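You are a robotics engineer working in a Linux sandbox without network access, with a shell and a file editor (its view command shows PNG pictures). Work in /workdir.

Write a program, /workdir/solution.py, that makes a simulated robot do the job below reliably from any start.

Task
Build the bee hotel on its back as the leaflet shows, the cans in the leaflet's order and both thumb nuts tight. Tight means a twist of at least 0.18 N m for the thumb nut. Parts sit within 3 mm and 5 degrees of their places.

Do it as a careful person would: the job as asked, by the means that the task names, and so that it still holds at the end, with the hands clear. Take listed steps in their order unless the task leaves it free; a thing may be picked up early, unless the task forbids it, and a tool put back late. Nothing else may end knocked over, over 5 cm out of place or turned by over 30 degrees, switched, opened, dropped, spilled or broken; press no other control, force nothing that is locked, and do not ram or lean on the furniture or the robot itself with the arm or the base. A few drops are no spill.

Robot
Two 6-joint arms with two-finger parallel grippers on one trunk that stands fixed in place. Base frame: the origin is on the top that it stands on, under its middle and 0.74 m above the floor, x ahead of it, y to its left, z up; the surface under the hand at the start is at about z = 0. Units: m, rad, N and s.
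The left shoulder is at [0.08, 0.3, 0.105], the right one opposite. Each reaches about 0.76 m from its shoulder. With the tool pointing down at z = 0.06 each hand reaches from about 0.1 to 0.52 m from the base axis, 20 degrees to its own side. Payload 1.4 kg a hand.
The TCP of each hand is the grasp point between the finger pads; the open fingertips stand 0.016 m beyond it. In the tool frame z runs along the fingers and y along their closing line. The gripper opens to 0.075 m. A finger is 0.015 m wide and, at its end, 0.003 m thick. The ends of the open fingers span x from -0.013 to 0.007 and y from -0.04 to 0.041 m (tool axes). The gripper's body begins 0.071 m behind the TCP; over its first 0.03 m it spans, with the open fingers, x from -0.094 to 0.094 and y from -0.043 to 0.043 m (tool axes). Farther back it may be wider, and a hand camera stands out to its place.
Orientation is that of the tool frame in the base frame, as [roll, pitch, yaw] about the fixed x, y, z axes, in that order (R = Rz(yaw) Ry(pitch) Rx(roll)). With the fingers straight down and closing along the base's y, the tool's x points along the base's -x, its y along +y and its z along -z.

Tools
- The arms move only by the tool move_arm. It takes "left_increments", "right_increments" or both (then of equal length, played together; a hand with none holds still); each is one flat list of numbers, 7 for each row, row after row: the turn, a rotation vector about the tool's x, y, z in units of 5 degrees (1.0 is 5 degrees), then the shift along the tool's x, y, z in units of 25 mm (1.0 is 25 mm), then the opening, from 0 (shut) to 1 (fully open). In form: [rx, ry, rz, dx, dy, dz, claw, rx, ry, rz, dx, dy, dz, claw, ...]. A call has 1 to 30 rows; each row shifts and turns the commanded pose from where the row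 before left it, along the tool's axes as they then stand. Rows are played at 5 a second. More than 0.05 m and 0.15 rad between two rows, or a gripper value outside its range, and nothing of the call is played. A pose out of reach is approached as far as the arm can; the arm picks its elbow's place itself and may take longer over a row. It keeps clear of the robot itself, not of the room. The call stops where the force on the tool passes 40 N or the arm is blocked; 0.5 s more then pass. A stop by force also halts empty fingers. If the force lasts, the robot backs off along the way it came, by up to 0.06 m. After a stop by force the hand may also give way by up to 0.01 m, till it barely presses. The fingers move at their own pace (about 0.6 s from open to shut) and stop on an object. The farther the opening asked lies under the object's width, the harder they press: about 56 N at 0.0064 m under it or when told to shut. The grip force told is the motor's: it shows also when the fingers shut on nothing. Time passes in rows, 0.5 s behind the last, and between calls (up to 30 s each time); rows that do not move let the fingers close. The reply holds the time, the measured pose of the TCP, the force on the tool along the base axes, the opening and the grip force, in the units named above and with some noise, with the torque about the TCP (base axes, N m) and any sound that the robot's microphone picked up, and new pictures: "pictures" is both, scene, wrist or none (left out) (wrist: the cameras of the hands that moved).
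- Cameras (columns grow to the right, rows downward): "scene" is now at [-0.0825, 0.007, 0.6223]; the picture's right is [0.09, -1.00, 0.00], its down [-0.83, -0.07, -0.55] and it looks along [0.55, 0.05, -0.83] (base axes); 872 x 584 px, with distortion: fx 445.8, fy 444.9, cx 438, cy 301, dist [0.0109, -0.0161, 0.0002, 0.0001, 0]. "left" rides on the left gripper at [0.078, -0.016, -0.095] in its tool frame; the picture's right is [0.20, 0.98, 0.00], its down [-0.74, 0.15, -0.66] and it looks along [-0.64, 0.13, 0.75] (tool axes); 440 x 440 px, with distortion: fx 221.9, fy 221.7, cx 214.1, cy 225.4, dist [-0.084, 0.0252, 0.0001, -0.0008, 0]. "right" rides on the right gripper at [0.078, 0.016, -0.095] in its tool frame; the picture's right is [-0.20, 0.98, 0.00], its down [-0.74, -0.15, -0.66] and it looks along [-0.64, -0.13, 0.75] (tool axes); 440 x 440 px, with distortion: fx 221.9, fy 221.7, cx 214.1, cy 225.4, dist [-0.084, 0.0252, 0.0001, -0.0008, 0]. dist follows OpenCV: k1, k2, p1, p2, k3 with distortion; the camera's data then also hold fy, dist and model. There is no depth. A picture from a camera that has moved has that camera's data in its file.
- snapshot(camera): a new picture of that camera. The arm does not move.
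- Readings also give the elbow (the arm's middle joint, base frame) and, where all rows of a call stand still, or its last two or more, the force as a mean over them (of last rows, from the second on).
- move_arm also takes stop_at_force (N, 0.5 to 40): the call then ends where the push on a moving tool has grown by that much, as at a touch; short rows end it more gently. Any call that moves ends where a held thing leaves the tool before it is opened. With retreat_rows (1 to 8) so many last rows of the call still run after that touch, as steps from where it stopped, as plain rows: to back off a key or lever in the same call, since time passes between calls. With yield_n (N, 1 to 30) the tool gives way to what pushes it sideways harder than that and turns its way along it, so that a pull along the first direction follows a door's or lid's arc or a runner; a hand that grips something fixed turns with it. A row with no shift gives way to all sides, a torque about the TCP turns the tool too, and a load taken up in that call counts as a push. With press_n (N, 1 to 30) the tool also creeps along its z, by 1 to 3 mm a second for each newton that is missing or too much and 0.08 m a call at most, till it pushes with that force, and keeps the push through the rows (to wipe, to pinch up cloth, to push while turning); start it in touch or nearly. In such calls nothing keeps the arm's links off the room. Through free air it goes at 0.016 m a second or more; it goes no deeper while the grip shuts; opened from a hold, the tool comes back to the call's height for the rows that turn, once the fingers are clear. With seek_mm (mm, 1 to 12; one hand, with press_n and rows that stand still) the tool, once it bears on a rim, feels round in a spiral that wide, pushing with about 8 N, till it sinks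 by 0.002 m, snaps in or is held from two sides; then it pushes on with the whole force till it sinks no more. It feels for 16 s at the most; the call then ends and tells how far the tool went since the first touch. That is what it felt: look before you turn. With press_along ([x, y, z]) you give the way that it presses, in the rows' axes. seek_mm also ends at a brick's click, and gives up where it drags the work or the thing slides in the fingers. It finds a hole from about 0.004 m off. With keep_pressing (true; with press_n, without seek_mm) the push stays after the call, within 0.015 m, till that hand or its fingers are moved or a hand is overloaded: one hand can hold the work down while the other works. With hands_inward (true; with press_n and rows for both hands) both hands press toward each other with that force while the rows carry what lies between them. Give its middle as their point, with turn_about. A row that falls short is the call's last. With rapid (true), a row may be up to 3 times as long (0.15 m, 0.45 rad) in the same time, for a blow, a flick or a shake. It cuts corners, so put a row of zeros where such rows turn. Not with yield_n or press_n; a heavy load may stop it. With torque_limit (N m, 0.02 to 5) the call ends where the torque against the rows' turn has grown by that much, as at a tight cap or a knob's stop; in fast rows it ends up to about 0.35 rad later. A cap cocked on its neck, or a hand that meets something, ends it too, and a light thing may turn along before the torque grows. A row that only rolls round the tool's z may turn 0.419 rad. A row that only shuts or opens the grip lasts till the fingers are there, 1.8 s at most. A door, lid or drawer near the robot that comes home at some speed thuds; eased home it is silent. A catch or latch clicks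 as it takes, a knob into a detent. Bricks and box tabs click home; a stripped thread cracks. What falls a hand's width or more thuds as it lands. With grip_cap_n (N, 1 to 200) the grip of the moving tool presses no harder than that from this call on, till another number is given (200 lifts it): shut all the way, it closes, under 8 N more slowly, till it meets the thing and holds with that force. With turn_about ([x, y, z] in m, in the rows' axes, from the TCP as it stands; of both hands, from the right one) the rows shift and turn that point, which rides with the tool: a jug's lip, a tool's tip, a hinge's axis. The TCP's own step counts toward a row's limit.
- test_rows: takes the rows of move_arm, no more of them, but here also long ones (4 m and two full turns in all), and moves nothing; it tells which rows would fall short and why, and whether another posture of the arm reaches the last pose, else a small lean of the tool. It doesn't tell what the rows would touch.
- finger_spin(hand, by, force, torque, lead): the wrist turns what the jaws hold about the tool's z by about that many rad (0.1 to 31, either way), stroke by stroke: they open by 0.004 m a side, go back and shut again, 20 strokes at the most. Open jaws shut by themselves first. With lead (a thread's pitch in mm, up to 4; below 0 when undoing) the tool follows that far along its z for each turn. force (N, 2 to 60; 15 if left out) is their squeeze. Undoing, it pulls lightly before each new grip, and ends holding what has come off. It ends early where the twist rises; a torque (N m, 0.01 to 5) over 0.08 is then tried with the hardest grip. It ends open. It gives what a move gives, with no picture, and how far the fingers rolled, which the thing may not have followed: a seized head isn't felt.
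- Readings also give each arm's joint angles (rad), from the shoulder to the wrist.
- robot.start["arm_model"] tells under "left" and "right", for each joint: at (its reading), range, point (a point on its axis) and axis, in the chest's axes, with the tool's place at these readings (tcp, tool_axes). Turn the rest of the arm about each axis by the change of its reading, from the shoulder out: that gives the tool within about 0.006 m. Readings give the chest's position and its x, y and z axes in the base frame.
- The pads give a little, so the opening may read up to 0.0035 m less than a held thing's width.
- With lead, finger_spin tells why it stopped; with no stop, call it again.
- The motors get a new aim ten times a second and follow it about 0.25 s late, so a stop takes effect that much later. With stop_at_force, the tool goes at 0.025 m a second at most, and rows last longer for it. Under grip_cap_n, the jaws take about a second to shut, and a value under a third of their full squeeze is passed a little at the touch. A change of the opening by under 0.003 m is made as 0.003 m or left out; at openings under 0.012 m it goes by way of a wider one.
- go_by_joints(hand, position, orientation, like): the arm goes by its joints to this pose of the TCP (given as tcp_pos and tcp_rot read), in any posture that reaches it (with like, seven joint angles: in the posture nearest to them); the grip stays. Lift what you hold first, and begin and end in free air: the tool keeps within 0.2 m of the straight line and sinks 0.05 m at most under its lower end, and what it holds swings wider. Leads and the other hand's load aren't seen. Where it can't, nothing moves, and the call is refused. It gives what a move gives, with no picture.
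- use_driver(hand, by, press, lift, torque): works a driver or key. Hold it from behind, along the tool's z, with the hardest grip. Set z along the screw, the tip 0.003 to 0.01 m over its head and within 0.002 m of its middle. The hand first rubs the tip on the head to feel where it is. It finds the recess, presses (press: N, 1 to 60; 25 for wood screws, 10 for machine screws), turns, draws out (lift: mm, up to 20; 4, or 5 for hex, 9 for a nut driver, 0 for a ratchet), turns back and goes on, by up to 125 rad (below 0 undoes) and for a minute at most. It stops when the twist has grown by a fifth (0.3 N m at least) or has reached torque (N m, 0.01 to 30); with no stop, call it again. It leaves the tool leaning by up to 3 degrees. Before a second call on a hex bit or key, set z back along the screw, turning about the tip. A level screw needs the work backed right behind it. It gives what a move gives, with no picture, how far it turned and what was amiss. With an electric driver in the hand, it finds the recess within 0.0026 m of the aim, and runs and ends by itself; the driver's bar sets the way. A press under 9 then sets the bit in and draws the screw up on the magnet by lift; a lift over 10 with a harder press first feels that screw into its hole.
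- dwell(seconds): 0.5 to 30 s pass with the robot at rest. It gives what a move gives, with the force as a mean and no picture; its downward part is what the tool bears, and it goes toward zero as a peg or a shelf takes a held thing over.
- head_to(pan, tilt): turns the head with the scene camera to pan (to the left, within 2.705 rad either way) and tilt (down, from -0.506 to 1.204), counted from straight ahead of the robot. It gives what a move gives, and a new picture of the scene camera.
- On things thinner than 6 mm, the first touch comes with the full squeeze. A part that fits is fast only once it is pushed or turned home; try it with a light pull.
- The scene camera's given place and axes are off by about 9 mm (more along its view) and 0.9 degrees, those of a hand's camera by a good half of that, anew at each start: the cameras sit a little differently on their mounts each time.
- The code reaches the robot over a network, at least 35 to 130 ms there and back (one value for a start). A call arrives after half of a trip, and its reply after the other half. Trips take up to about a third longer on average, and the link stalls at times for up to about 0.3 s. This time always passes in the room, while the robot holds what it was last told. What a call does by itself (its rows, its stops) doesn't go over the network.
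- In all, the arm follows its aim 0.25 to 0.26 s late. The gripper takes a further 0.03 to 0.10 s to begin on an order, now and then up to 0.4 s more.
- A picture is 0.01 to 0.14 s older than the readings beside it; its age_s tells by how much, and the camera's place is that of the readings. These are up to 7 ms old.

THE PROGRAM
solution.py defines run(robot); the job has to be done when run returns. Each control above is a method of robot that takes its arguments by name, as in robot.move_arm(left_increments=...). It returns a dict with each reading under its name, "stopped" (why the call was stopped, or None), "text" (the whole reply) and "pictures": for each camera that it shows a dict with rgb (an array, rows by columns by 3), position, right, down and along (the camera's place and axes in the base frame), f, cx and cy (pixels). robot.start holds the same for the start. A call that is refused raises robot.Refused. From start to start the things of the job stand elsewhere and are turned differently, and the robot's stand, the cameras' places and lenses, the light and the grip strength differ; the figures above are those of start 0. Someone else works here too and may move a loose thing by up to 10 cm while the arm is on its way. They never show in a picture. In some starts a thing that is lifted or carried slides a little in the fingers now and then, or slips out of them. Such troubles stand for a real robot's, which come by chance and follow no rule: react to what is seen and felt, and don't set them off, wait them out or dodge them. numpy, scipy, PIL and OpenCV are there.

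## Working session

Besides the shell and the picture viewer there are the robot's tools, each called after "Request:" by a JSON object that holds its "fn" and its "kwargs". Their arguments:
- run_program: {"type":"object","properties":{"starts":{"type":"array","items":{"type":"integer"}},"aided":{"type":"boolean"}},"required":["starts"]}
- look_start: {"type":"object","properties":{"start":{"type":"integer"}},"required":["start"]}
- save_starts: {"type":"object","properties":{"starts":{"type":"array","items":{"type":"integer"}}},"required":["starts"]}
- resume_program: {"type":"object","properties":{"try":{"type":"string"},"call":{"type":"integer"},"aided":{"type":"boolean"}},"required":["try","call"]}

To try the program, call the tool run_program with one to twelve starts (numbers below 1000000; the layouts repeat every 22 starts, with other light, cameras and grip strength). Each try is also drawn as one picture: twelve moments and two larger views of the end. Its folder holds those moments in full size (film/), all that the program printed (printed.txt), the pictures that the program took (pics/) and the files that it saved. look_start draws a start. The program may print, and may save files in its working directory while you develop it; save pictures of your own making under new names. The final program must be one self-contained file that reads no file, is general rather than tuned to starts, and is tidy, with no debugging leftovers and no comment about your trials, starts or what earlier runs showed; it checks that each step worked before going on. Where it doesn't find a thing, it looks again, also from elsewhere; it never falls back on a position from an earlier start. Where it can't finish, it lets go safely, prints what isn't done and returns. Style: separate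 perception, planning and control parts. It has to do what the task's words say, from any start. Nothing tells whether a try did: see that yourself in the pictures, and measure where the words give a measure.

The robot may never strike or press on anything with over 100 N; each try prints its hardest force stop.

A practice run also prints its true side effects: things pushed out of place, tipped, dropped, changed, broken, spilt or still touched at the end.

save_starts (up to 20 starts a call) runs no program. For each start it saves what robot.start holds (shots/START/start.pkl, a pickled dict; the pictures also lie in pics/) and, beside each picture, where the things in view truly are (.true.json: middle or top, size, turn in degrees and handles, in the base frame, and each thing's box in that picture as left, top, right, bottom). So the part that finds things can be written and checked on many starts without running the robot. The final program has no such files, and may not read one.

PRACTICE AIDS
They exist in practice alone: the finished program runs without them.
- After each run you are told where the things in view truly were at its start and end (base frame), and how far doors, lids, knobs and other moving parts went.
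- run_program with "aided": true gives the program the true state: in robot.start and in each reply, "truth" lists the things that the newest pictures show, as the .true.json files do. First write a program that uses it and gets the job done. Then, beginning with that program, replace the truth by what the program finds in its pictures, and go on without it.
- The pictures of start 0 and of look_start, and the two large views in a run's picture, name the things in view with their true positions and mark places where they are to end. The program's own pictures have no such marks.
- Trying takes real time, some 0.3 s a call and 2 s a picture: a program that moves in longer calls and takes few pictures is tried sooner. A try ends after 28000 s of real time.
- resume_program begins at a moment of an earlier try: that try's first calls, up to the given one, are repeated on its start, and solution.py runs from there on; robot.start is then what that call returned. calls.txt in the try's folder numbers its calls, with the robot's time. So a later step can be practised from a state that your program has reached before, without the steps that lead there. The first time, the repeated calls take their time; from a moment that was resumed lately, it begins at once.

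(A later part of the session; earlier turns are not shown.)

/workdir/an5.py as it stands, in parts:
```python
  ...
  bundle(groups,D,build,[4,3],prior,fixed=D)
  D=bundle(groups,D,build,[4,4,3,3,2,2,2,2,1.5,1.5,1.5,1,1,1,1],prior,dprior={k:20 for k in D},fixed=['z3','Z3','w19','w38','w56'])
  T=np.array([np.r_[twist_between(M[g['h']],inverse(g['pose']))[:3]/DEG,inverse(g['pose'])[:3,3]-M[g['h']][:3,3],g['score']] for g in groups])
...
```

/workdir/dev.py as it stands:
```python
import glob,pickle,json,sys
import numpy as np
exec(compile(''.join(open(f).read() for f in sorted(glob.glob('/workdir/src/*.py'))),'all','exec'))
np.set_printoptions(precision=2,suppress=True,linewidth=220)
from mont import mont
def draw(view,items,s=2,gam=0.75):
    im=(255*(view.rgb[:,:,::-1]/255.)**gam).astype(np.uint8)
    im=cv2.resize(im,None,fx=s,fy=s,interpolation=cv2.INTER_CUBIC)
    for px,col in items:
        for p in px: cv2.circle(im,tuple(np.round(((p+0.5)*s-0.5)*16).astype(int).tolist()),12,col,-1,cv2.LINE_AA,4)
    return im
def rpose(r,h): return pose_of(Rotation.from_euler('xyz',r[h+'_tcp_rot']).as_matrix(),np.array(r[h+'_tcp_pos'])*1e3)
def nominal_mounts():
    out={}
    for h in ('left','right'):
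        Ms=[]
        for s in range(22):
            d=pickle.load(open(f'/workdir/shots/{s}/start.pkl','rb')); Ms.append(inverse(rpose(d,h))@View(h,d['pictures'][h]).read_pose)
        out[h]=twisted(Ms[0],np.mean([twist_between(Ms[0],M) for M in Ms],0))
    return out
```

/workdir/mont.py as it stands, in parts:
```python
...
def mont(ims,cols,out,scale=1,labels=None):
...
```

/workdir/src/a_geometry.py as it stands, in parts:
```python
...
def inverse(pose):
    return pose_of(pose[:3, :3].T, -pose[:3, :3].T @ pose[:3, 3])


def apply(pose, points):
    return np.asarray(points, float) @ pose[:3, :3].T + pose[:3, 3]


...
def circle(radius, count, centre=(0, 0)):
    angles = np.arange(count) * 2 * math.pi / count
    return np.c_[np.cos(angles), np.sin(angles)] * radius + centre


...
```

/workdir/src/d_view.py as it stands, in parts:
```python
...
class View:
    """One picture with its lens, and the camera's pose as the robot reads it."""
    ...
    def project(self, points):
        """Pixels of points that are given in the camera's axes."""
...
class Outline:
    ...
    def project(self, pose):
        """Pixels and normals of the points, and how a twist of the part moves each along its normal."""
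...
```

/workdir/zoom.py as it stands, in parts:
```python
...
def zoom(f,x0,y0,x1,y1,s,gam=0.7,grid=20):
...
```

View /workdir/tmp/leaf.png

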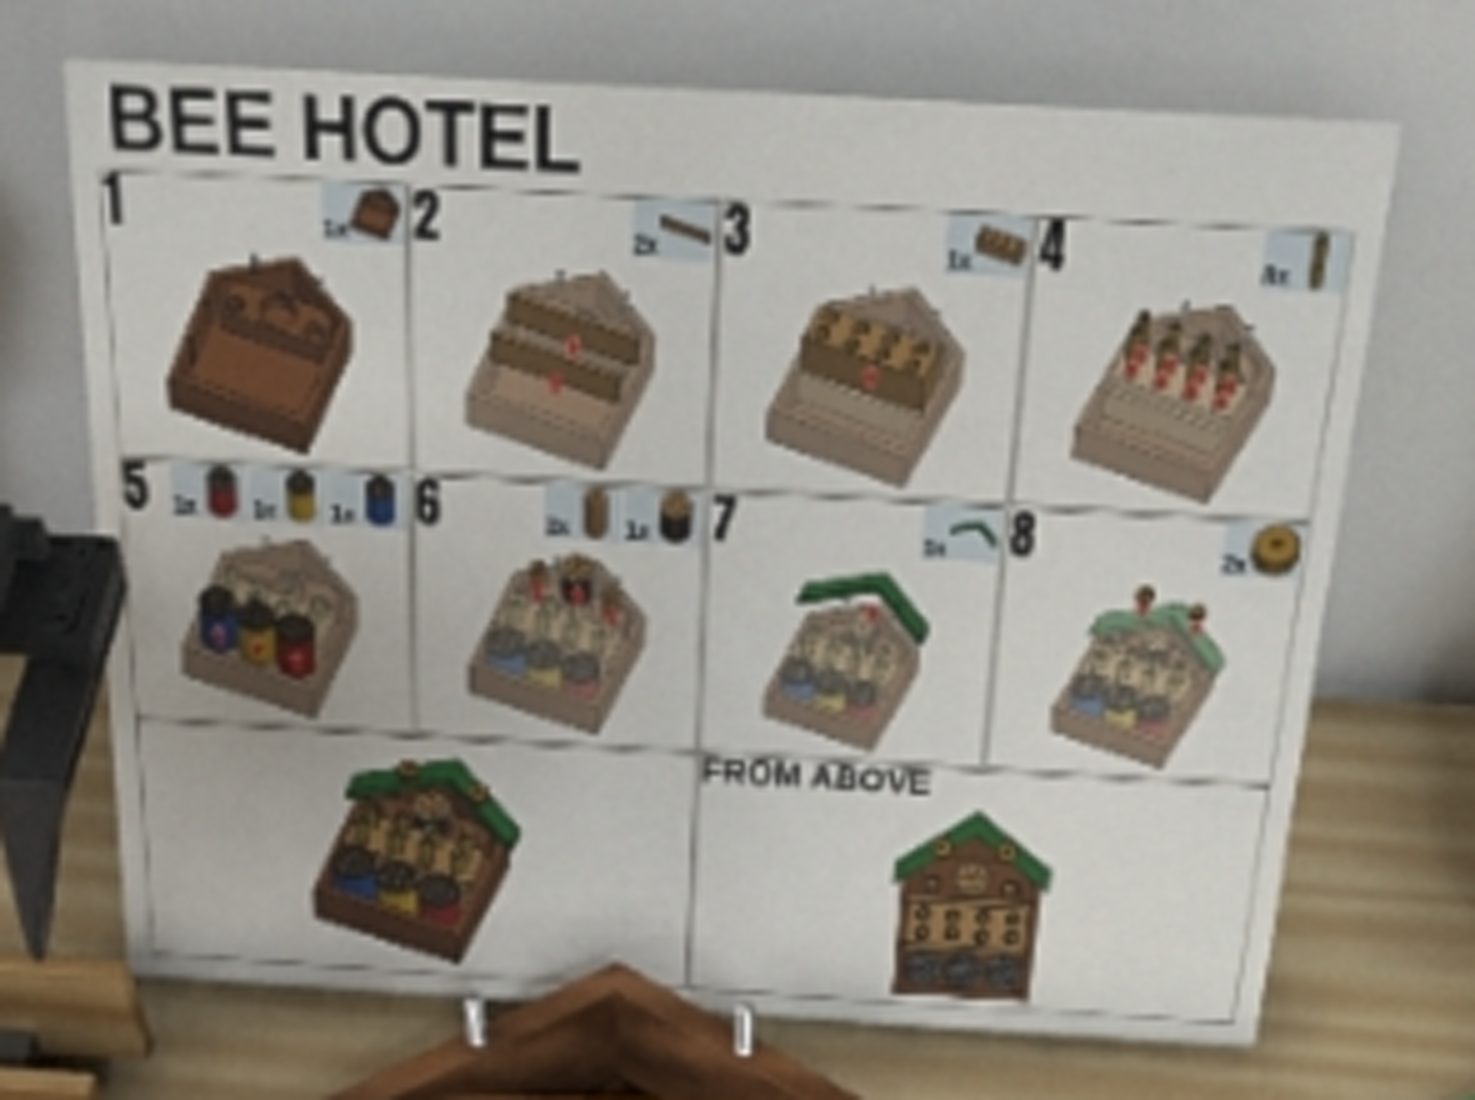

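```bash
cd /workdir; cat solution.py; cat an6.py an7.py an9.py; ls runs/005_start0 runs/005_start0/pics | head -30; ls shots/0 shots/0/pics
```

```text
import sys,os,time,pickle
import numpy as np
sys.path.insert(0,'/workdir')
import kin
from kin import pose,down,rows,lg,inv,T_,Rot
def run(robot):
    log=[robot.start]; rng=np.random.default_rng(1)
    fr=[t for t in robot.start['truth'] if 'frame' in t['name']][0]['centre']
    ch={h:kin.Chain(robot.start,h) for h in ('left','right')}
    cmd={h:pose(robot.start,h) for h in ch}; q={h:ch[h].at.copy() for h in ch}
    def go(h,qt,claw=1,pic='wrist'):
        n=int(np.ceil(np.abs(qt-q[h]).max()/0.1))+1; rs=[]
        path=[ch[h].fk(q[h]+(qt-q[h])*(i+1)/n) for i in range(n)]
        if min(P[2,3] for P in path)<0.105 or max(P[0,3] for P in path)>0.47: return None
        for B in path: rs+=rows(cmd[h],B,claw,0.04,0.13); cmd[h]=B
        rs+=[[0]*6+[claw]]*2
        for i in range(0,len(rs),30):
            r=robot.move_arm(**{h+'_increments':[float(x) for row in rs[i:i+30] for x in row]},pictures=pic if i+30>=len(rs) else 'none')
            if r['stopped'] or 'reach' in r['text']: print('!',r['stopped'],[ (k,v) for k,v in r.items() if 'reach' in k])
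        r['hand']=h; r['qc']=qt; r['qprev']=q[h]; q[h]=qt; log.append(r); return r
    for h,sg in (('left',1),('right',-1)):
        for c in (0.75,0.5,0.25,0,1): go(h,q[h],c); go(h,q[h],c)
    park={h:ch[h].ik(down((0.22,sg*0.5,0.16),sg*0.9,0.3),ch[h].at)[0] for h,sg in (('left',1),('right',-1))}
    for h in ch: go(h,park[h],pic='both')
    for h,sg in (('left',1),('right',-1)):
        n=0
        for it in range(3000):
            if n>=60: break
            if n<36: p=np.r_[np.array(fr[:2])+rng.uniform(-0.13,0.13,2),rng.uniform(0.11,0.2)]
            else: p=np.array([rng.uniform(0.15,0.45),sg*rng.uniform(0.05,0.45),rng.uniform(0.11,0.15)])
            az=np.arctan2(p[1]-sg*0.3,p[0]-0.06)
            if np.hypot(p[1]-sg*0.3,p[0]-0.06)<0.2 or p[0]<0.2: continue
            B=T_(kin.rv(np.array([np.sin(az),-np.cos(az),0])*rng.uniform(0,0.4))@kin.rv(np.r_[rng.normal(0,0.08,2),0])@down(p,az+rng.uniform(-1.7,1.7))[:3,:3],p)
            qt,e=ch[h].ik(B,ch[h].at)
            if e>1e-4 or (qt<ch[h].rng[:,0]+0.05).any() or (qt>ch[h].rng[:,1]-0.03).any() or qt[2]<0.35: continue
            if n<36:
                d=inv(B)@np.r_[fr[:2],0.04,1]; d=d[:3]-[0.078,0,-0.095]; d/=np.linalg.norm(d)
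                if d@[-0.45,0,0.89]<0.9: continue
            if go(h,qt) is not None: n+=1
        go(h,park[h],pic='both')
    pickle.dump(log,open('log.pkl','wb'))
from models_dev import *
_,MT=pickle.load(open('tmp/fingers.pkl','rb')); FS=finger_solids(75)
def blockers(g,v,pose): return [(s,inverse(MT[g['s'],g['h']]),2.5) for s in FS]
sh=frame(FD); groups=[]
for s in (0,1,10):
    L=pickle.load(open(f'runs/005_start{s}/log.pkl','rb')); t=L[0]['truth'][0]; F=level_pose(t['centre'][0]*1e3,t['centre'][1]*1e3,0,(t['yaw']+90)*DEG)
    for r in L[21:]:
        h=r['hand']; v=View(h,r['pictures'][h]); C=v.read_pose@inverse(M[h])@MT[s,h]
        g=dict(s=s,h=h,F=F,views=[(v,0)],pose0=inverse(C)@F,r={k:x for k,x in r.items() if k!='pictures'},start={k:x for k,x in L[0].items() if k!='pictures'})
        o=Outline(v,sh,g['pose0'],blockers(g,v,0))
        if len(o.points)<170: continue
        A=adjoint(inverse(F)@C@inverse(M[h])); g['Pi']=np.linalg.inv(A@np.diag(np.array([.06]*3+[10]*3)**2)@A.T)
        best=None
        for roll in (-.06,0,.06):
            p0=pose_of(turn([0,0,roll]))@g['pose0']
            cands,n,J=search(v,o,p0,24,top=2)
            for shf,sc in cands:
                d=np.linalg.solve(J.T@J+g['Pi'],J.T@(n@shf)); gg=dict(g,pose=twisted(p0,d))
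                bundle([gg],FD,lambda *a:sh,[5,4,3,2,1.5,1],lambda g:g['Pi'],fixed=FD,blockers=blockers)
                if best is None or gg['score']>best['score']: best=gg
        v.gradients={}; groups.append(best)
    del L
print(np.round(sorted(g['score'] for g in groups),2))
for g in groups: g['min']=0.35
D=bundle(groups,FD,frame,[2,1.5,1.5,1,1],lambda g:g['Pi'],fixed=['X0','W'],blockers=blockers)
print(np.round(sorted(g['score'] for g in groups),2))
sh=frame(D); gs=sorted(groups,key=lambda g:g['score']); gs=[gs[i] for i in (2,len(gs)//5,len(gs)//2,-3)]
mont([draw(g['views'][0][0],[(Outline(g['views'][0][0],sh,g['pose'],blockers(g,0,0)).project(g['pose'])[0],(0,255,0))])[:660] for g in gs],2,'tmp/a.png',labels=['%.2f'%g['score'] for g in gs])
for g in groups: g['views'][0][0].gradients={}; g['views'][0][0].image=None
pickle.dump((D,[{k:(x if k!='views' else x[0][0].__dict__) for k,x in g.items()} for g in groups]),open('tmp/frameviews.pkl','wb'))
from models_dev import *
import kin
from scipy.optimize import least_squares
D,G=pickle.load(open('tmp/frameviews.pkl','rb')); _,MT=pickle.load(open('tmp/fingers.pkl','rb'))
G=[g for g in G if g['score']>0.68 and g['n']>150]
def mm(T): T=T.copy(); T[:3,3]*=1e3; return T
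def m_(T): T=T.copy(); T[:3,3]/=1e3; return T
out={}
for s in (0,1,10):
  for h in M:
    gs=[g for g in G if g['s']==s and g['h']==h]; ch=kin.Chain(gs[0]['start'],h)
    rows=[]
    for g in gs:
        Tr=g['views']['read_pose']@inverse(M[h]); q,_=ch.ik(m_(Tr),np.array(g['r'][h+'_joint angles'])[kin.J])
        T,Jm,P=ch.fk(q,True); g['q']=q
        g['T']=g['F']@inverse(g['pose'])@inverse(MT[s,h])
        e=np.r_[(g['T'][:3,3]-Tr[:3,3]),turn_vector(g['T'][:3,:3]@Tr[:3,:3].T)/DEG]
        dq=np.linalg.solve(Jm,np.r_[e[:3]/1e3,e[3:]*DEG])/DEG
        # gravity torque from point masses
        ms=[(1,1.3,(P[1]+P[2])/2),(2,1.0,(P[2]+P[3])/2),(3,.45,P[4]),(4,.4,P[5]),(5,.7,T[:3,3]+T[:3,:3]@[-.03,0,-.09])]
        tau=np.array([sum(np.cross(c-P[j],[0,0,-9.81*m])@Jm[3:,j] for k,m,c in ms if k>=j) for j in range(6)])
        g['tau']=tau; g['dir']=np.sign(g['r']['qc']-g['r']['qprev']); g['dq']=dq
        rows.append(np.r_[e,dq])
    rows=np.array(rows); print(s,h,len(gs),'mean',rows.mean(0),'\n         std',rows.std(0))
    out[s,h]=gs
    if s==0 and h=='left':
        for g in gs[:22]: print(g['q'],g['tau'],g['dir'].astype(int),g['dq'])
pickle.dump({k:[{a:g[a] for a in ('q','tau','dir','dq','T','pose','cov','F','start','r')} for g in gs] for k,gs in out.items()},open('tmp/kin.pkl','wb'))
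from models_dev import *
import kin
from scipy.optimize import minimize
K=pickle.load(open('tmp/kin.pkl','rb'))
def mm(T): T=T.copy(); T[:3,3]*=1e3; return T
data=[]
for key,gs in K.items():
    ch=kin.Chain(gs[0]['start'],key[1]); off=np.zeros(6); sgn=np.array([1,1,1,1,1,1]) 
    for it in range(2):
        A=[];y=[];Cs=[];Js=[]
        for g in gs:
            q=g['q']; T,Jm,P=ch.fk(q+off*DEG,True); T=mm(T); Jq=np.vstack([Jm[3:],Jm[:3]*1e3*DEG]); Tm=g['T']
            y.append(np.r_[turn_vector(Tm[:3,:3]@T[:3,:3].T)/DEG,Tm[:3,3]-T[:3,3]]+Jq@off)
            R=T[:3,:3]; W=lambda p:np.block([[np.eye(3),np.zeros((3,3))],[-skew(T[:3,3]-p)*DEG,np.eye(3)]])
            cols={}
            for j in range(6):
                cols[f'off{j}']=Jq[:,[j]]; cols[f'back{j}']=Jq[:,[j]]*g['dir'][j]
                cols[f'h1_{j}']=Jq[:,[j]]*[np.sin(q[j]),np.cos(q[j])]; cols[f'h2_{j}']=Jq[:,[j]]*[np.sin(2*q[j]),np.cos(2*q[j])]
                if 0<j<5: cols[f'comp{j}']=Jq[:,[j]]*g['tau'][j]; cols[f'sgn{j}']=Jq[:,[j]]*np.tanh(g['tau'][j]/.05)
            cols['toolR']=np.vstack([R,0*R]); cols['toolT']=np.vstack([0*R,R])
            Wb=W(np.array([60,300*(1 if key[1]=='left' else -1),0])); cols['baseR']=Wb[:,:2]; cols['baseZ']=Wb[:,5:]; cols['frame']=W(g['F'][:3,3])[:,2:5]
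            cols['len']=np.array([np.r_[0,0,0,unit(P[j+1]-P[j])] for j in (1,2)]).T
            ax=np.cross(UP,unit(T[:3,3]-P[0]*1e3)); cols['basebend']=(Wb[:,:3]@ax)[:,None]*g['tau'][1]
            cols['scale']=np.r_[0,0,0,(T[:3,3]-g['F'][:3,3])/100][:,None]
            A.append(cols); Ad=np.diag([1/DEG]*3+[1]*3)@np.block([[g['F'][:3,:3],np.zeros((3,3))],[np.zeros((3,3)),g['F'][:3,:3]]]); Ad=W(g['F'][:3,3])@Ad
            Cs.append(Ad@g['cov']@Ad.T); Js.append(Jq)
        names=list(A[0]); X={n:np.vstack([a[n] for a in A]) for n in names}; y=np.concatenate(y)
        B=np.hstack([X[f'off{j}'] for j in range(6)]); off=np.linalg.lstsq(B,y,rcond=None)[0]
    data.append((X,y,Cs,Js))
from scipy.linalg import block_diag,cho_factor,cho_solve
extra=['meas']+[f'slack{j}' for j in range(6)]
sig={n:0.3 for n in names}; sig.update({e:.05 for e in extra}); sig['meas']=1.
comps=[]
for X,y,Cs,Js in data:
    c={n:X[n]@X[n].T for n in names}; c['meas']=block_diag(*Cs)
    for j in range(6): c[f'slack{j}']=block_diag(*[np.outer(J[:,j],J[:,j]) for J in Js])
    comps.append(c)
allk=names+extra
def f(l):
    s2=np.exp(2*l); nll=0; g=np.zeros(len(l))
    for (X,y,Cs,Js),c in zip(data,comps):
        S=sum(s*c[k] for s,k in zip(s2,allk))+1e-6*np.eye(len(y)); L=cho_factor(S); Si=cho_solve(L,np.eye(len(y))); a=Si@y
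        nll+=.5*y@a+np.log(np.diag(L[0])).sum(); Q=Si-np.outer(a,a); g+=[s*(Q*c[k]).sum() for s,k in zip(s2,allk)]
    return nll,g
r=minimize(f,np.log([sig[k] for k in allk]),jac=True,method='L-BFGS-B',options=dict(maxiter=80),bounds=[(-6,3)]*len(allk))
s=dict(zip(allk,np.exp(r.x))); print(r.fun,' '.join('%s=%.3f'%kv for kv in s.items() if kv[1]>0.004))
for n in names:
    if s[n]<0.01: continue
    v=[]
    for (X,y,Cs,Js),c in zip(data,comps):
        S=sum(s[k]**2*c[k] for k in allk)+1e-6*np.eye(len(y)); v.append(s[n]**2*X[n].T@np.linalg.solve(S,y))
    print(n,np.array(v).T.round(2).tolist())
runs/005_start0:
calls.txt
film
film.png
log.pkl
pics
printed.txt
solution.py

runs/005_start0/pics:
000_left.json
000_left.png
000_right.json
000_right.png
000_scene.json
000_scene.png
001_left.json
001_left.png
002_left.json
002_left.png
003_left.json
003_left.png
004_left.json
004_left.png
005_left.json
005_left.png
007_left.json
007_left.png
008_left.json
008_left.png
shots/0:
pics
start.pkl

shots/0/pics:
000_left.json
000_left.png
000_left.true.json
000_right.json
000_right.png
000_right.true.json
000_scene.json
000_scene.png
000_scene.true.json
```

```bash
cd /workdir; cat mont.py zoom.py; cat shots/0/pics/000_scene.true.json | head -c 1500; echo; ls runs/005_start0/pics/*.png | wc -l; python3 mont.py tmp/a.png 6 0.6 $(ls runs/005_start0/pics/*_left.png | tail -n 26 | head -n 24); python3 mont.py tmp/b.png 6 0.6 $(ls runs/005_start0/pics/*_right.png | tail -n 26 | head -n 24)
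```

```text
import sys,cv2,numpy as np
def mont(ims,cols,out,scale=1,labels=None):
    r=[]
    for i,im in enumerate(ims):
        if isinstance(im,str):
            lab=im.split('/')[-1][:-4]; im=cv2.imread(im)
        else: lab=labels[i] if labels else str(i)
        if scale!=1: im=cv2.resize(im,None,fx=scale,fy=scale,interpolation=cv2.INTER_CUBIC if scale>1 else cv2.INTER_AREA)
        im=im.copy(); cv2.putText(im,lab,(4,16),0,0.55,(255,0,255),1,cv2.LINE_AA); r.append(im)
    h=max(i.shape[0] for i in r);w=max(i.shape[1] for i in r)
    r=[cv2.copyMakeBorder(i,0,h-i.shape[0],0,w-i.shape[1],0) for i in r]
    while len(r)%cols: r.append(r[0]*0)
    cv2.imwrite(out,np.vstack([np.hstack(r[i:i+cols]) for i in range(0,len(r),cols)]))
if __name__=='__main__': mont(sys.argv[4:],int(sys.argv[2]),sys.argv[1],float(sys.argv[3]))
import sys,cv2,numpy as np
def zoom(f,x0,y0,x1,y1,s,gam=0.7,grid=20):
    im=cv2.imread(f) if isinstance(f,str) else f
    im=(255*(im/255.)**gam).astype(np.uint8)
    M=np.array([[s,0,-x0*s],[0,s,-y0*s]],float)
    z=cv2.warpAffine(im,M,(int((x1-x0)*s),int((y1-y0)*s)),flags=cv2.INTER_CUBIC)
    if grid:
      for x in range((x0//grid+1)*grid,x1,grid):
        cv2.putText(z,str(x),(int((x-x0)*s)-12,12),0,0.4,(255,255,0),1)
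        for y in range((y0//grid+1)*grid,y1,grid): cv2.circle(z,(int((x-x0)*s),int((y-y0)*s)),1,(255,255,0),-1)
      for y in range((y0//grid+1)*grid,y1,grid): cv2.putText(z,str(y),(0,int((y-y0)*s)+4),0,0.4,(255,255,0),1)
    return z
if __name__=='__main__':
    a=sys.argv; cv2.imwrite(a[1],zoom(a[2],*map(int,a[3:7]),float(a[7])))
{"time_s": 0.0, "things": [{"name": "bee hotel frame", "centre": [0.332, 0.076, 0.039], "size": [0.194, 0.253, 0.077], "yaw": -87.0, "tilt": 0, "foot_top_z": [0.0, 0.077], "box": [341, 232, 477, 381]}, {"name": "divider board", "centre": [0.389, 0.34, 0.031], "size": [0.178, 0.008, 0.045], "yaw": -90.0, "tilt": 0, "foot_top_z": [0.008, 0.053], "box": [208, 248, 319, 275]}, {"name": "divider board", "centre": [0.441, 0.341, 0.031], "size": [0.178, 0.008, 0.045], "yaw": -90.0, "tilt": 0, "foot_top_z": [0.008, 0.053], "box": [220, 226, 325, 252]}, {"name": "cane block", "centre": [0.31, 0.295, 0.031], "size": [0.168, 0.056, 0.062], "yaw": -90.0, "tilt": 0, "foot_top_z": [0.0, 0.062], "box": [213, 272, 337, 329]}, {"name": "bamboo cane", "centre": [0.191, -0.091, 0.042], "size": [0.016, 0.016, 0.072], "yaw": -89.0, "tilt": 0, "foot_top_z": [0.006, 0.078], "box": [513, 369, 531, 395]}, {"name": "bamboo cane", "centre": [0.233, -0.09, 0.042], "size": [0.016, 0.016, 0.072], "yaw": -89.0, "tilt": 0, "foot_top_z": [0.006, 0.078], "box": [512, 342, 529, 369]}, {"name": "bamboo cane", "centre": [0.192, -0.135, 0.042], "size": [0.016, 0.016, 0.072], "yaw": -89.0, "tilt": 0, "foot_top_z": [0.006, 0.078], "box": [544, 371, 563, 397]}, {"name": "bamboo cane", "centre": [0.234, -0.134, 0.042], "size": [0.016, 0.016, 0.072], "yaw": -89.0, "tilt": 0, "foot_top_z": [0.006, 0.078], "box": [541, 344, 561, 370]}, {"name": "bamboo cane", "centre": [0.193, -0.179, 0.042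], "size": [0.016, 0.016, 0.07
151
```

View /workdir/tmp/a.png

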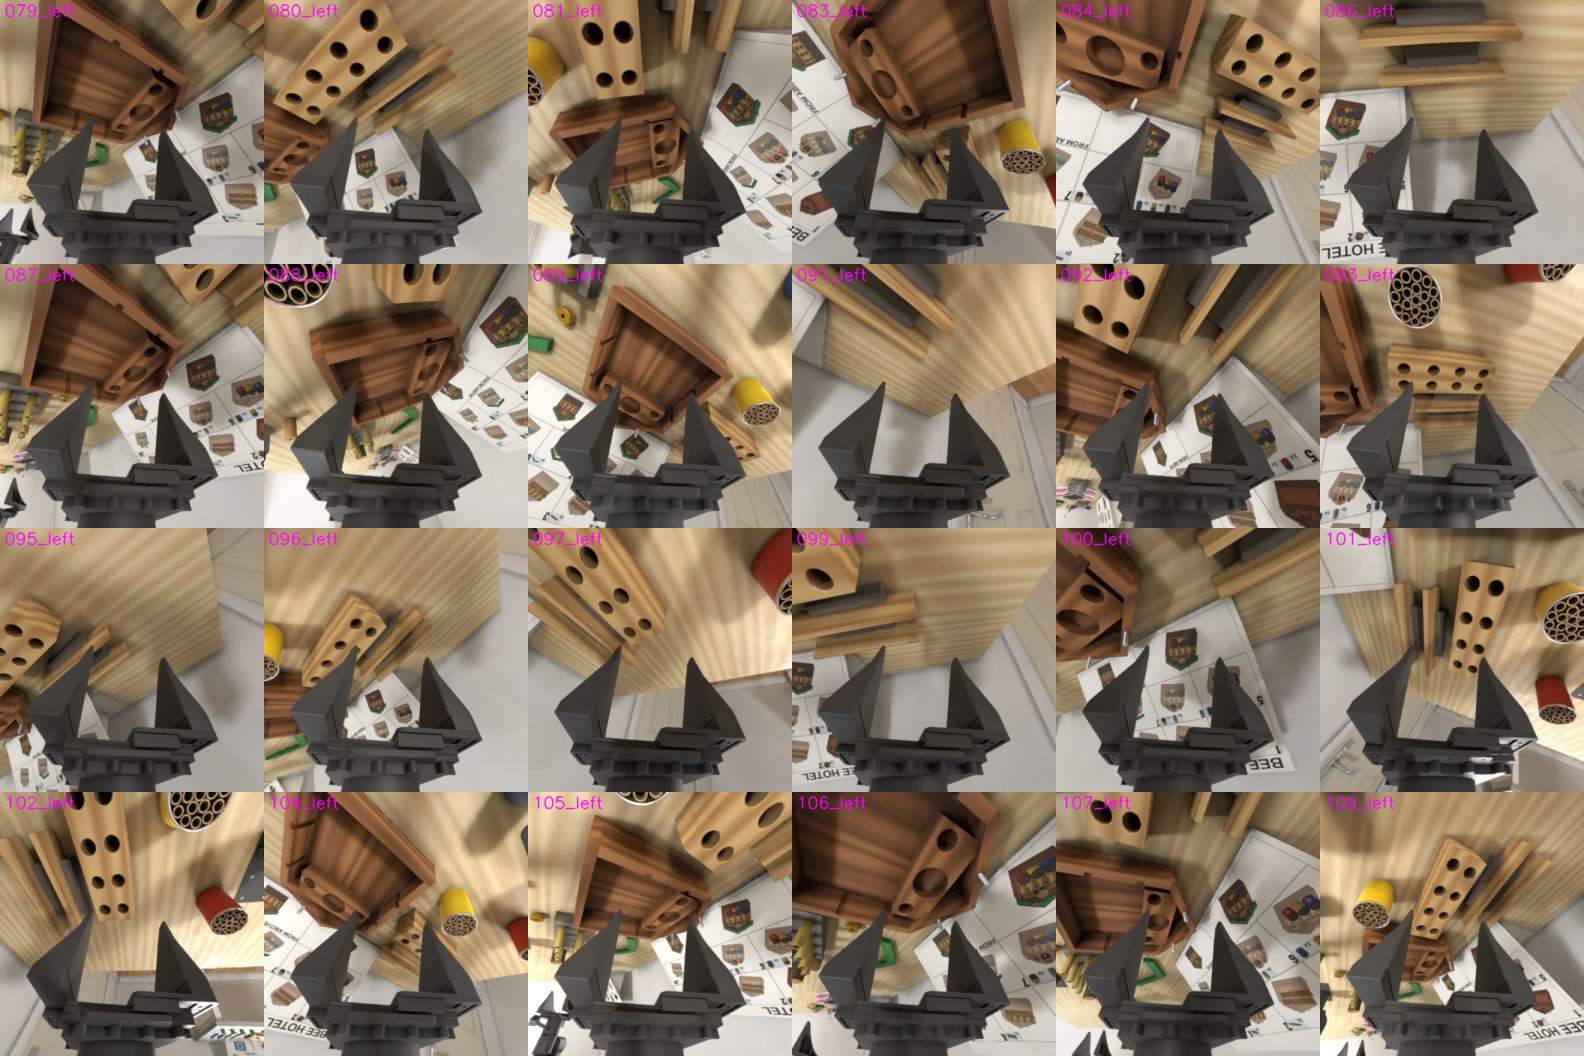

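View /workdir/tmp/b.png

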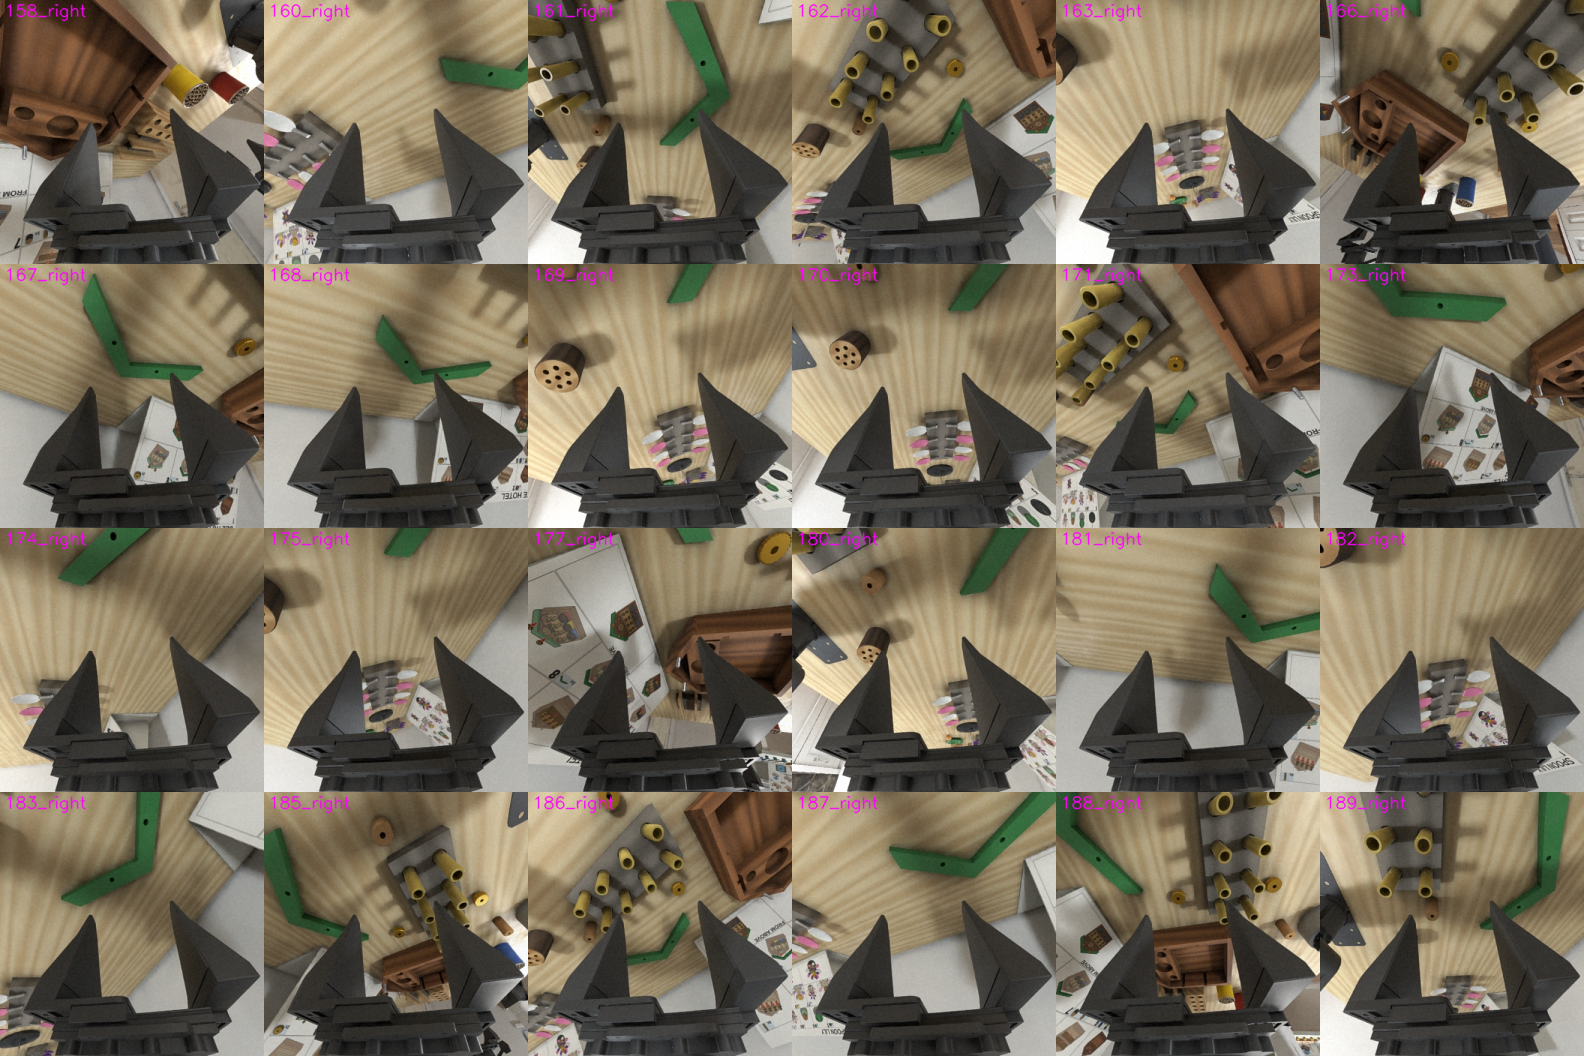

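```bash
cd /workdir; cat > an10.py <<'E'
import json,glob,numpy as np
B={'L':np.array([60,300]),'R':np.array([60,-300])}
def rr(p): return '%d/%d'%tuple(np.linalg.norm(np.array(p[:2])-B[k]) for k in 'LR')
for s in range(22):
    T=[]
    for c in ('scene','left','right'):
        for t in json.load(open(f'shots/{s}/pics/000_{c}.true.json'))['things']:
            if not any(u['centre']==t['centre'] for u in T): T.append(t)
    P=lambda n:[np.array(t['centre'])*1e3 for t in T if n in t['name']]
    f=[t for t in T if 'frame' in t['name']][0]; a=np.radians(f['yaw']+90); R=np.array([[np.cos(a),-np.sin(a)],[np.sin(a),np.cos(a)]]); c=np.array(f['centre'][:2])*1e3
    w=lambda x,y:rr(c+R@[x,y])
    can=np.array(P('bamboo'))
    print(s,c,f['yaw']+90,'blk@',w(-22,0),'studs',w(87,45),w(87,-45),'| div',[rr(p) for p in P('divider')],'blk',[rr(p) for p in P('cane block')],'rack',rr(can.mean(0)),'cans',[rr(p) for p in P('nesting')],'log',[rr(p) for p in P('log')],'cork',[rr(p) for p in P('cork')])
print({t['name'] for s in range(22) for c in ('scene','left','right') for t in json.load(open(f'shots/{s}/pics/000_{c}.true.json'))['things']})
E
python3 an10.py | tr -d "'"; python3 - <<'E'
import cv2,numpy as np
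from mont import mont
ims=[cv2.imread(f'/workdir/shots/{s}/pics/000_scene.png')[30:560] for s in (2,3,5,8,9,12,14,18,20)]
mont(ims,3,'/workdir/tmp/a.png',0.72,labels=[str(s) for s in (2,3,5,8,9,12,14,18,20)])
E
```

```text
0 [332.  76.] 3.0 blk@ 336/450 studs 396/555 447/493 | div [331/719, 383/745] blk [250/645] rack 481/210 cans [148/452, 162/565, 119/693] log [681/147] cork []
1 [384.   3.] 0.0 blk@ 423/427 studs 482/538 534/485 | div [381/677, 430/715] blk [288/588] rack 582/268 cans [207/435, 226/716, 161/439] log [759/273] cork []
2 [366. 110.] -4.0 blk@ 340/500 studs 423/598 458/529 | div [376/729, 428/756] blk [309/704] rack 490/322 cans [188/675, 368/855, 271/838] log [691/329] cork []
3 [375. 110.] 0.0 blk@ 349/503 studs 427/607 465/542 | div [371/756, 422/779] blk [258/677] rack 470/318 cans [159/471, 219/794] log [517/177] cork [375/312]
4 [382. 124.] 1.0 blk@ 348/519 studs 428/622 464/559 | div [374/777, 425/802] blk [300/734] rack 490/329 cans [163/447, 137/556] log [696/229] cork [476/138]
5 [374. 122.] 0.0 blk@ 341/513 studs 422/615 458/550 | div [371/786, 421/810] blk [295/719] rack 472/304 cans [240/396, 218/786, 156/613] log [639/219] cork []
6 [298. 262.] 0.0 blk@ 219/602 studs 325/688 335/610 | div [403/851, 450/873] blk [326/832] rack 436/380 cans [207/397, 335/916, 173/733] log [398/294] cork []
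7 [375. 210.] 0.0 blk@ 306/588 studs 404/685 424/614 | div [356/818, 393/821] blk [318/873] rack 424/364 cans [132/536, 457/967] log [225/392] cork [347/466]
8 [357. 326.] 176.0 blk@ 319/701 studs 207/622 226/709 | div [464/960, 505/979] blk [363/884] rack 308/437 cans [509/1064, 407/1004, 190/790] log [366/511] cork []
9 [369. 150.] 12.0 blk@ 326/530 studs 394/640 440/585 | div [395/794, 446/820] blk [309/738] rack 429/287 cans [177/645, 259/822] log [500/384] cork [541/338]
10 [327.   1.] 1.0 blk@ 386/387 studs 434/495 493/438 | div [390/666, 441/697] blk [301/655] rack 566/226 cans [233/510, 114/600, 168/443] log [] cork [695/230]
11 [316. 143.] -3.0 blk@ 281/502 studs 364/594 398/520 | div [384/803, 431/821] blk [284/777] rack 409/250 cans [177/622, 126/693, 142/742] log [400/384] cork []
12 [349.  90.] 0.0 blk@ 339/472 studs 410/574 454/510 | div [367/748, 417/770] blk [277/692] rack 478/283 cans [264/353, 351/837, 121/508] log [457/204] cork []
13 [381. -13.] -2.0 blk@ 432/414 studs 491/525 543/471 | div [382/626, 429/666] blk [281/562] rack 590/229 cans [113/512, 136/638, 217/423] log [729/153] cork []
14 [380. 404.] -5.0 blk@ 316/766 studs 434/847 406/766 | div [461/982, 495/996] blk [322/909] rack 283/526 cans [625/1171, 386/941] log [203/446] cork [242/363]
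15 [379. 211.] -6.0 blk@ 309/593 studs 413/683 425/607 | div [414/844, 463/870] blk [301/794] rack 399/358 cans [135/504, 432/977, 178/778] log [540/190] cork []
16 [375. 160.] 0.0 blk@ 324/545 studs 413/645 442/577 | div [403/823, 453/850] blk [257/698] rack 433/356 cans [132/521, 274/842] log [199/423] cork [609/217]
17 [386. 108.] 1.0 blk@ 359/508 studs 437/613 476/551 | div [390/765, 442/792] blk [310/699] rack 478/281 cans [164/483, 132/613, 371/856] log [501/374] cork []
18 [ 357. -186.] 3.0 blk@ 559/297 studs 579/415 652/393 | div [381/485, 426/514] blk [344/404] rack 749/237 cans [251/394, 177/501, 394/229] log [991/494] cork []
19 [375.  95.] 4.0 blk@ 358/490 studs 427/598 472/539 | div [387/759, 438/787] blk [327/765] rack 501/264 cans [365/906, 134/707, 177/495] log [708/191] cork []
20 [254. 148.] 7.0 blk@ 231/477 studs 291/573 341/503 | div [380/752, 430/771] blk [304/743] rack 521/333 cans [403/610, 391/919] log [687/292] cork [673/568]
21 [ 378. -104.] -5.0 blk@ 499/356 studs 549/470 607/425 | div [420/570, 468/606] blk [334/527] rack 733/274 cans [245/424, 208/595, 394/744] log [779/192] cork []
{bamboo cane, nesting can, drilled log, drilled cork, cane block, divider board, bee hotel frame}
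```

View /workdir/tmp/a.png

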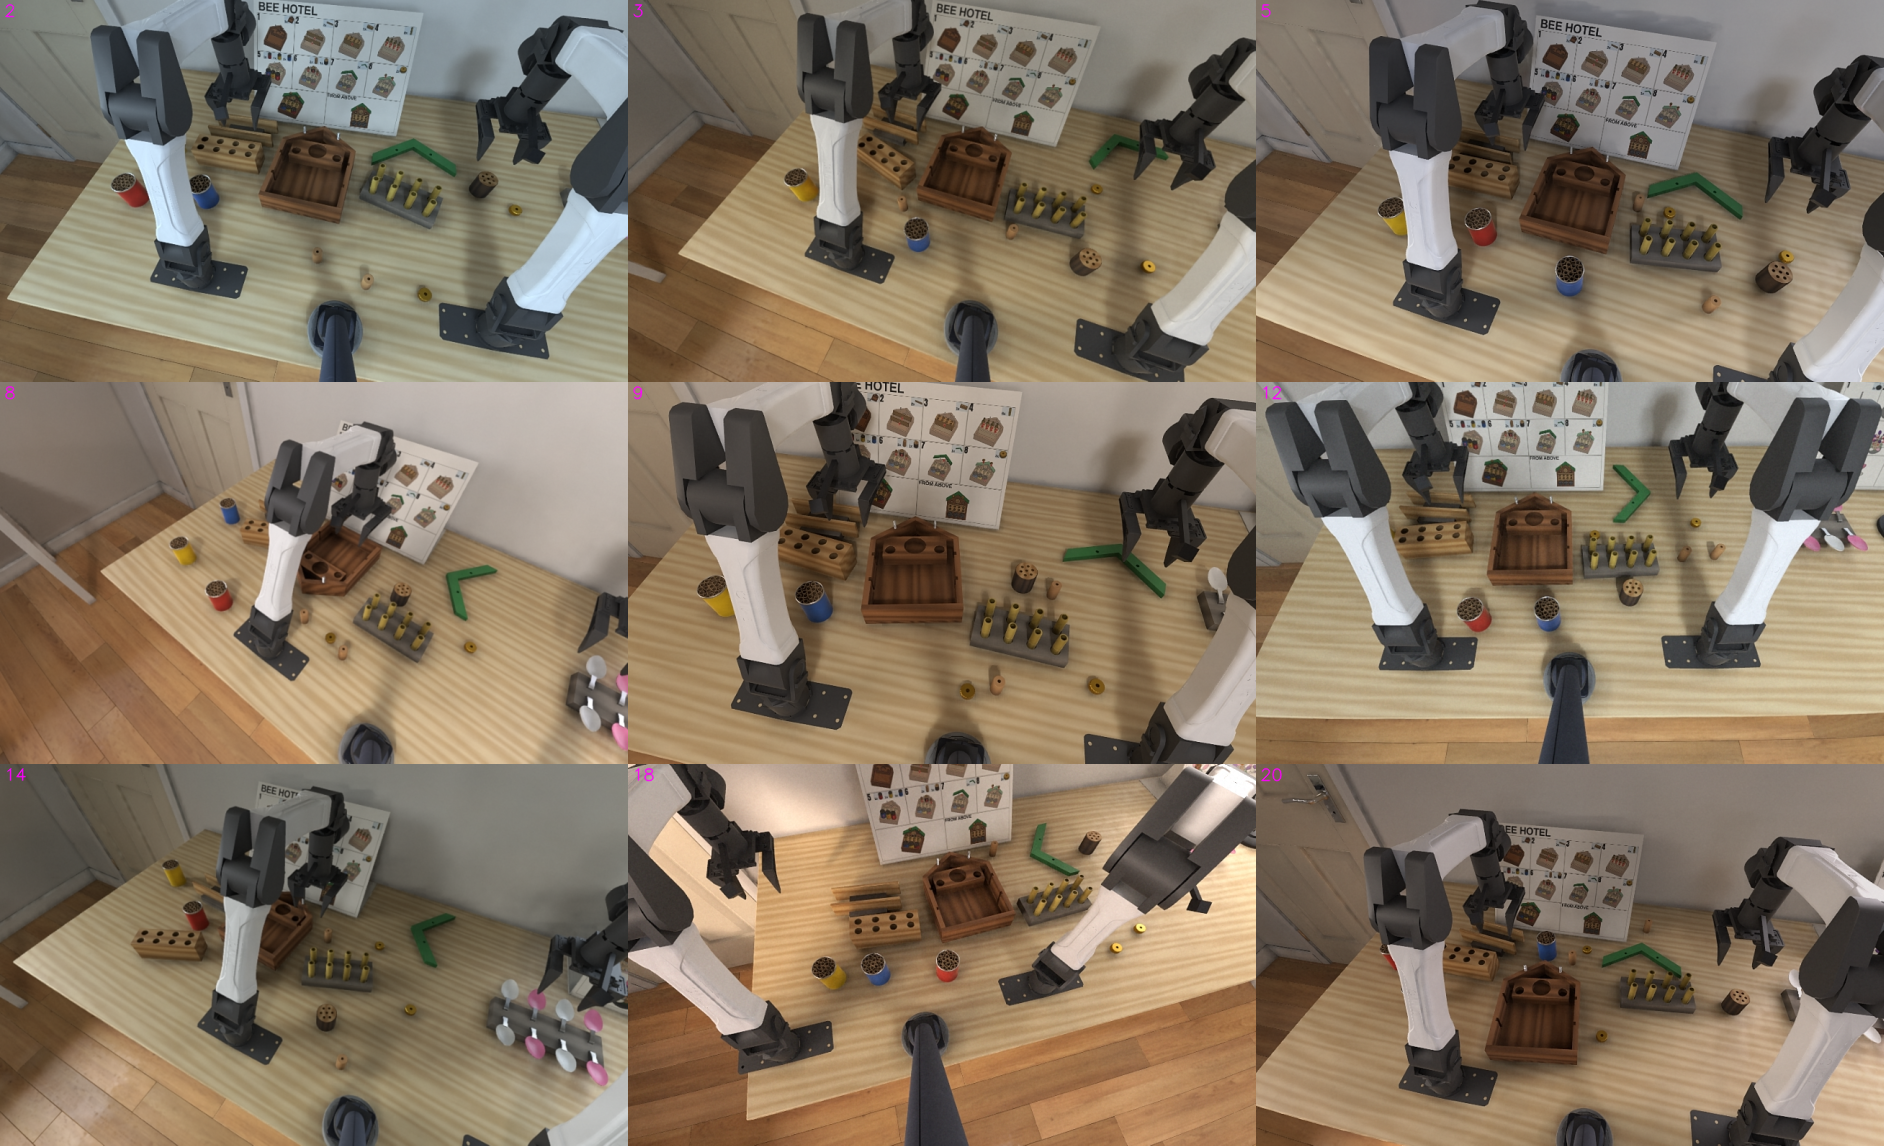

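```bash
cd /workdir; sed -i "s/zt=16,/zt=14,/; /if w0>10: sh.add_line/d; s/fixed=\['z3','Z3',/fixed=['zt','z3','Z3',/" an5.py; time python3 an5.py; cat > an11.py <<'E'
from ba import *
from zoom import zoom
D,MT=pickle.load(open('tmp/fingers.pkl','rb'))
ims=[]
for s,h in ((2,'left'),(3,'right'),(12,'left')):
    d0=pickle.load(open(f'shots/{s}/start.pkl','rb')); v=View(h,d0['pictures'][h]); C=inverse(MT[s,h])
    for sg in (-1,1):
        P=np.array([(x,sg*(37.5+u),z) for x,u,z in [(6.5,2.5,16),(6.5,0,16),(-4,0,16),(6.5,3.5,10),(6.5,0,0),(6.5,5,0)]]); px=v.project(apply(C,P))
        x0,y0=(px[0]-[20,12]).astype(int); z=zoom(v.rgb[:,:,::-1].copy(),x0,y0,x0+40,y0+50,7,0.6,0)
        for p in px: cv2.circle(z,tuple(((p-[x0,y0])*7).astype(int).tolist()),2,(0,255,0),-1)
        ims.append(z)
mont(ims,6,'tmp/a.png')
E
python3 an11.py
```

```text
score 0.903 w0=-2.23(0.04) uf=-0.80(0.75) ue=2.27(0.75) Uf=-0.13(0.76) Ue=2.74(0.75) Ut=3.20(0.76) xt=6.58(0.74) xf=-6.03(1.10) ut=2.57(0.75) xe=-52.75(1.07) x1=6.69(0.74) u1=7.38(0.74) z1=-13.37(0.76) x2=6.69(0.74) u2=25.02(0.74) z2=-55.59(0.74) x3=6.44(0.74) u3=25.13(0.74) X1=7.12(0.75) U1=7.60(0.75) Z1=-13.65(0.77) X2=6.73(0.75) U2=23.31(0.74) Z2=-50.25(0.75) X3=5.30(0.75) U3=24.94(0.75)
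[[ 0.29  0.14  0.55  9.44 -1.46 -6.29  0.9 ]
 [-0.22  0.39 -0.07 -3.71 -3.92  3.31  0.91]
 [-0.24  0.49  0.52 -6.72  1.21 -2.58  0.91]
 [-0.    0.61 -0.21  0.22 -1.26 -5.45  0.92]
 [ 0.11  0.05  0.03  2.36 -2.07  1.6   0.93]
 [ 0.01  0.53 -0.12  1.06  4.49  2.94  0.9 ]
 [-0.03 -0.11 -0.01 -0.29 -0.22 -4.75  0.93]
 [ 0.46  0.35  0.24 -1.52  1.38  3.94  0.92]
 [ 0.3  -0.2   0.12  6.94  0.8   6.72  0.86]
 [-0.24  0.27  0.14 -0.3   3.77 -5.7   0.87]] [-0.    0.14 -0.    0.02 -0.49 -0.08  0.9 ] [0.32 0.27 0.27 4.09 2.88 5.08 0.03] [ 0.78  0.73  0.84  9.44  6.44 14.73  0.95] [0.83 0.84 0.85 0.86 0.86 0.86]
real	0m9.695s
user	0m8.604s
sys	0m1.219s
```

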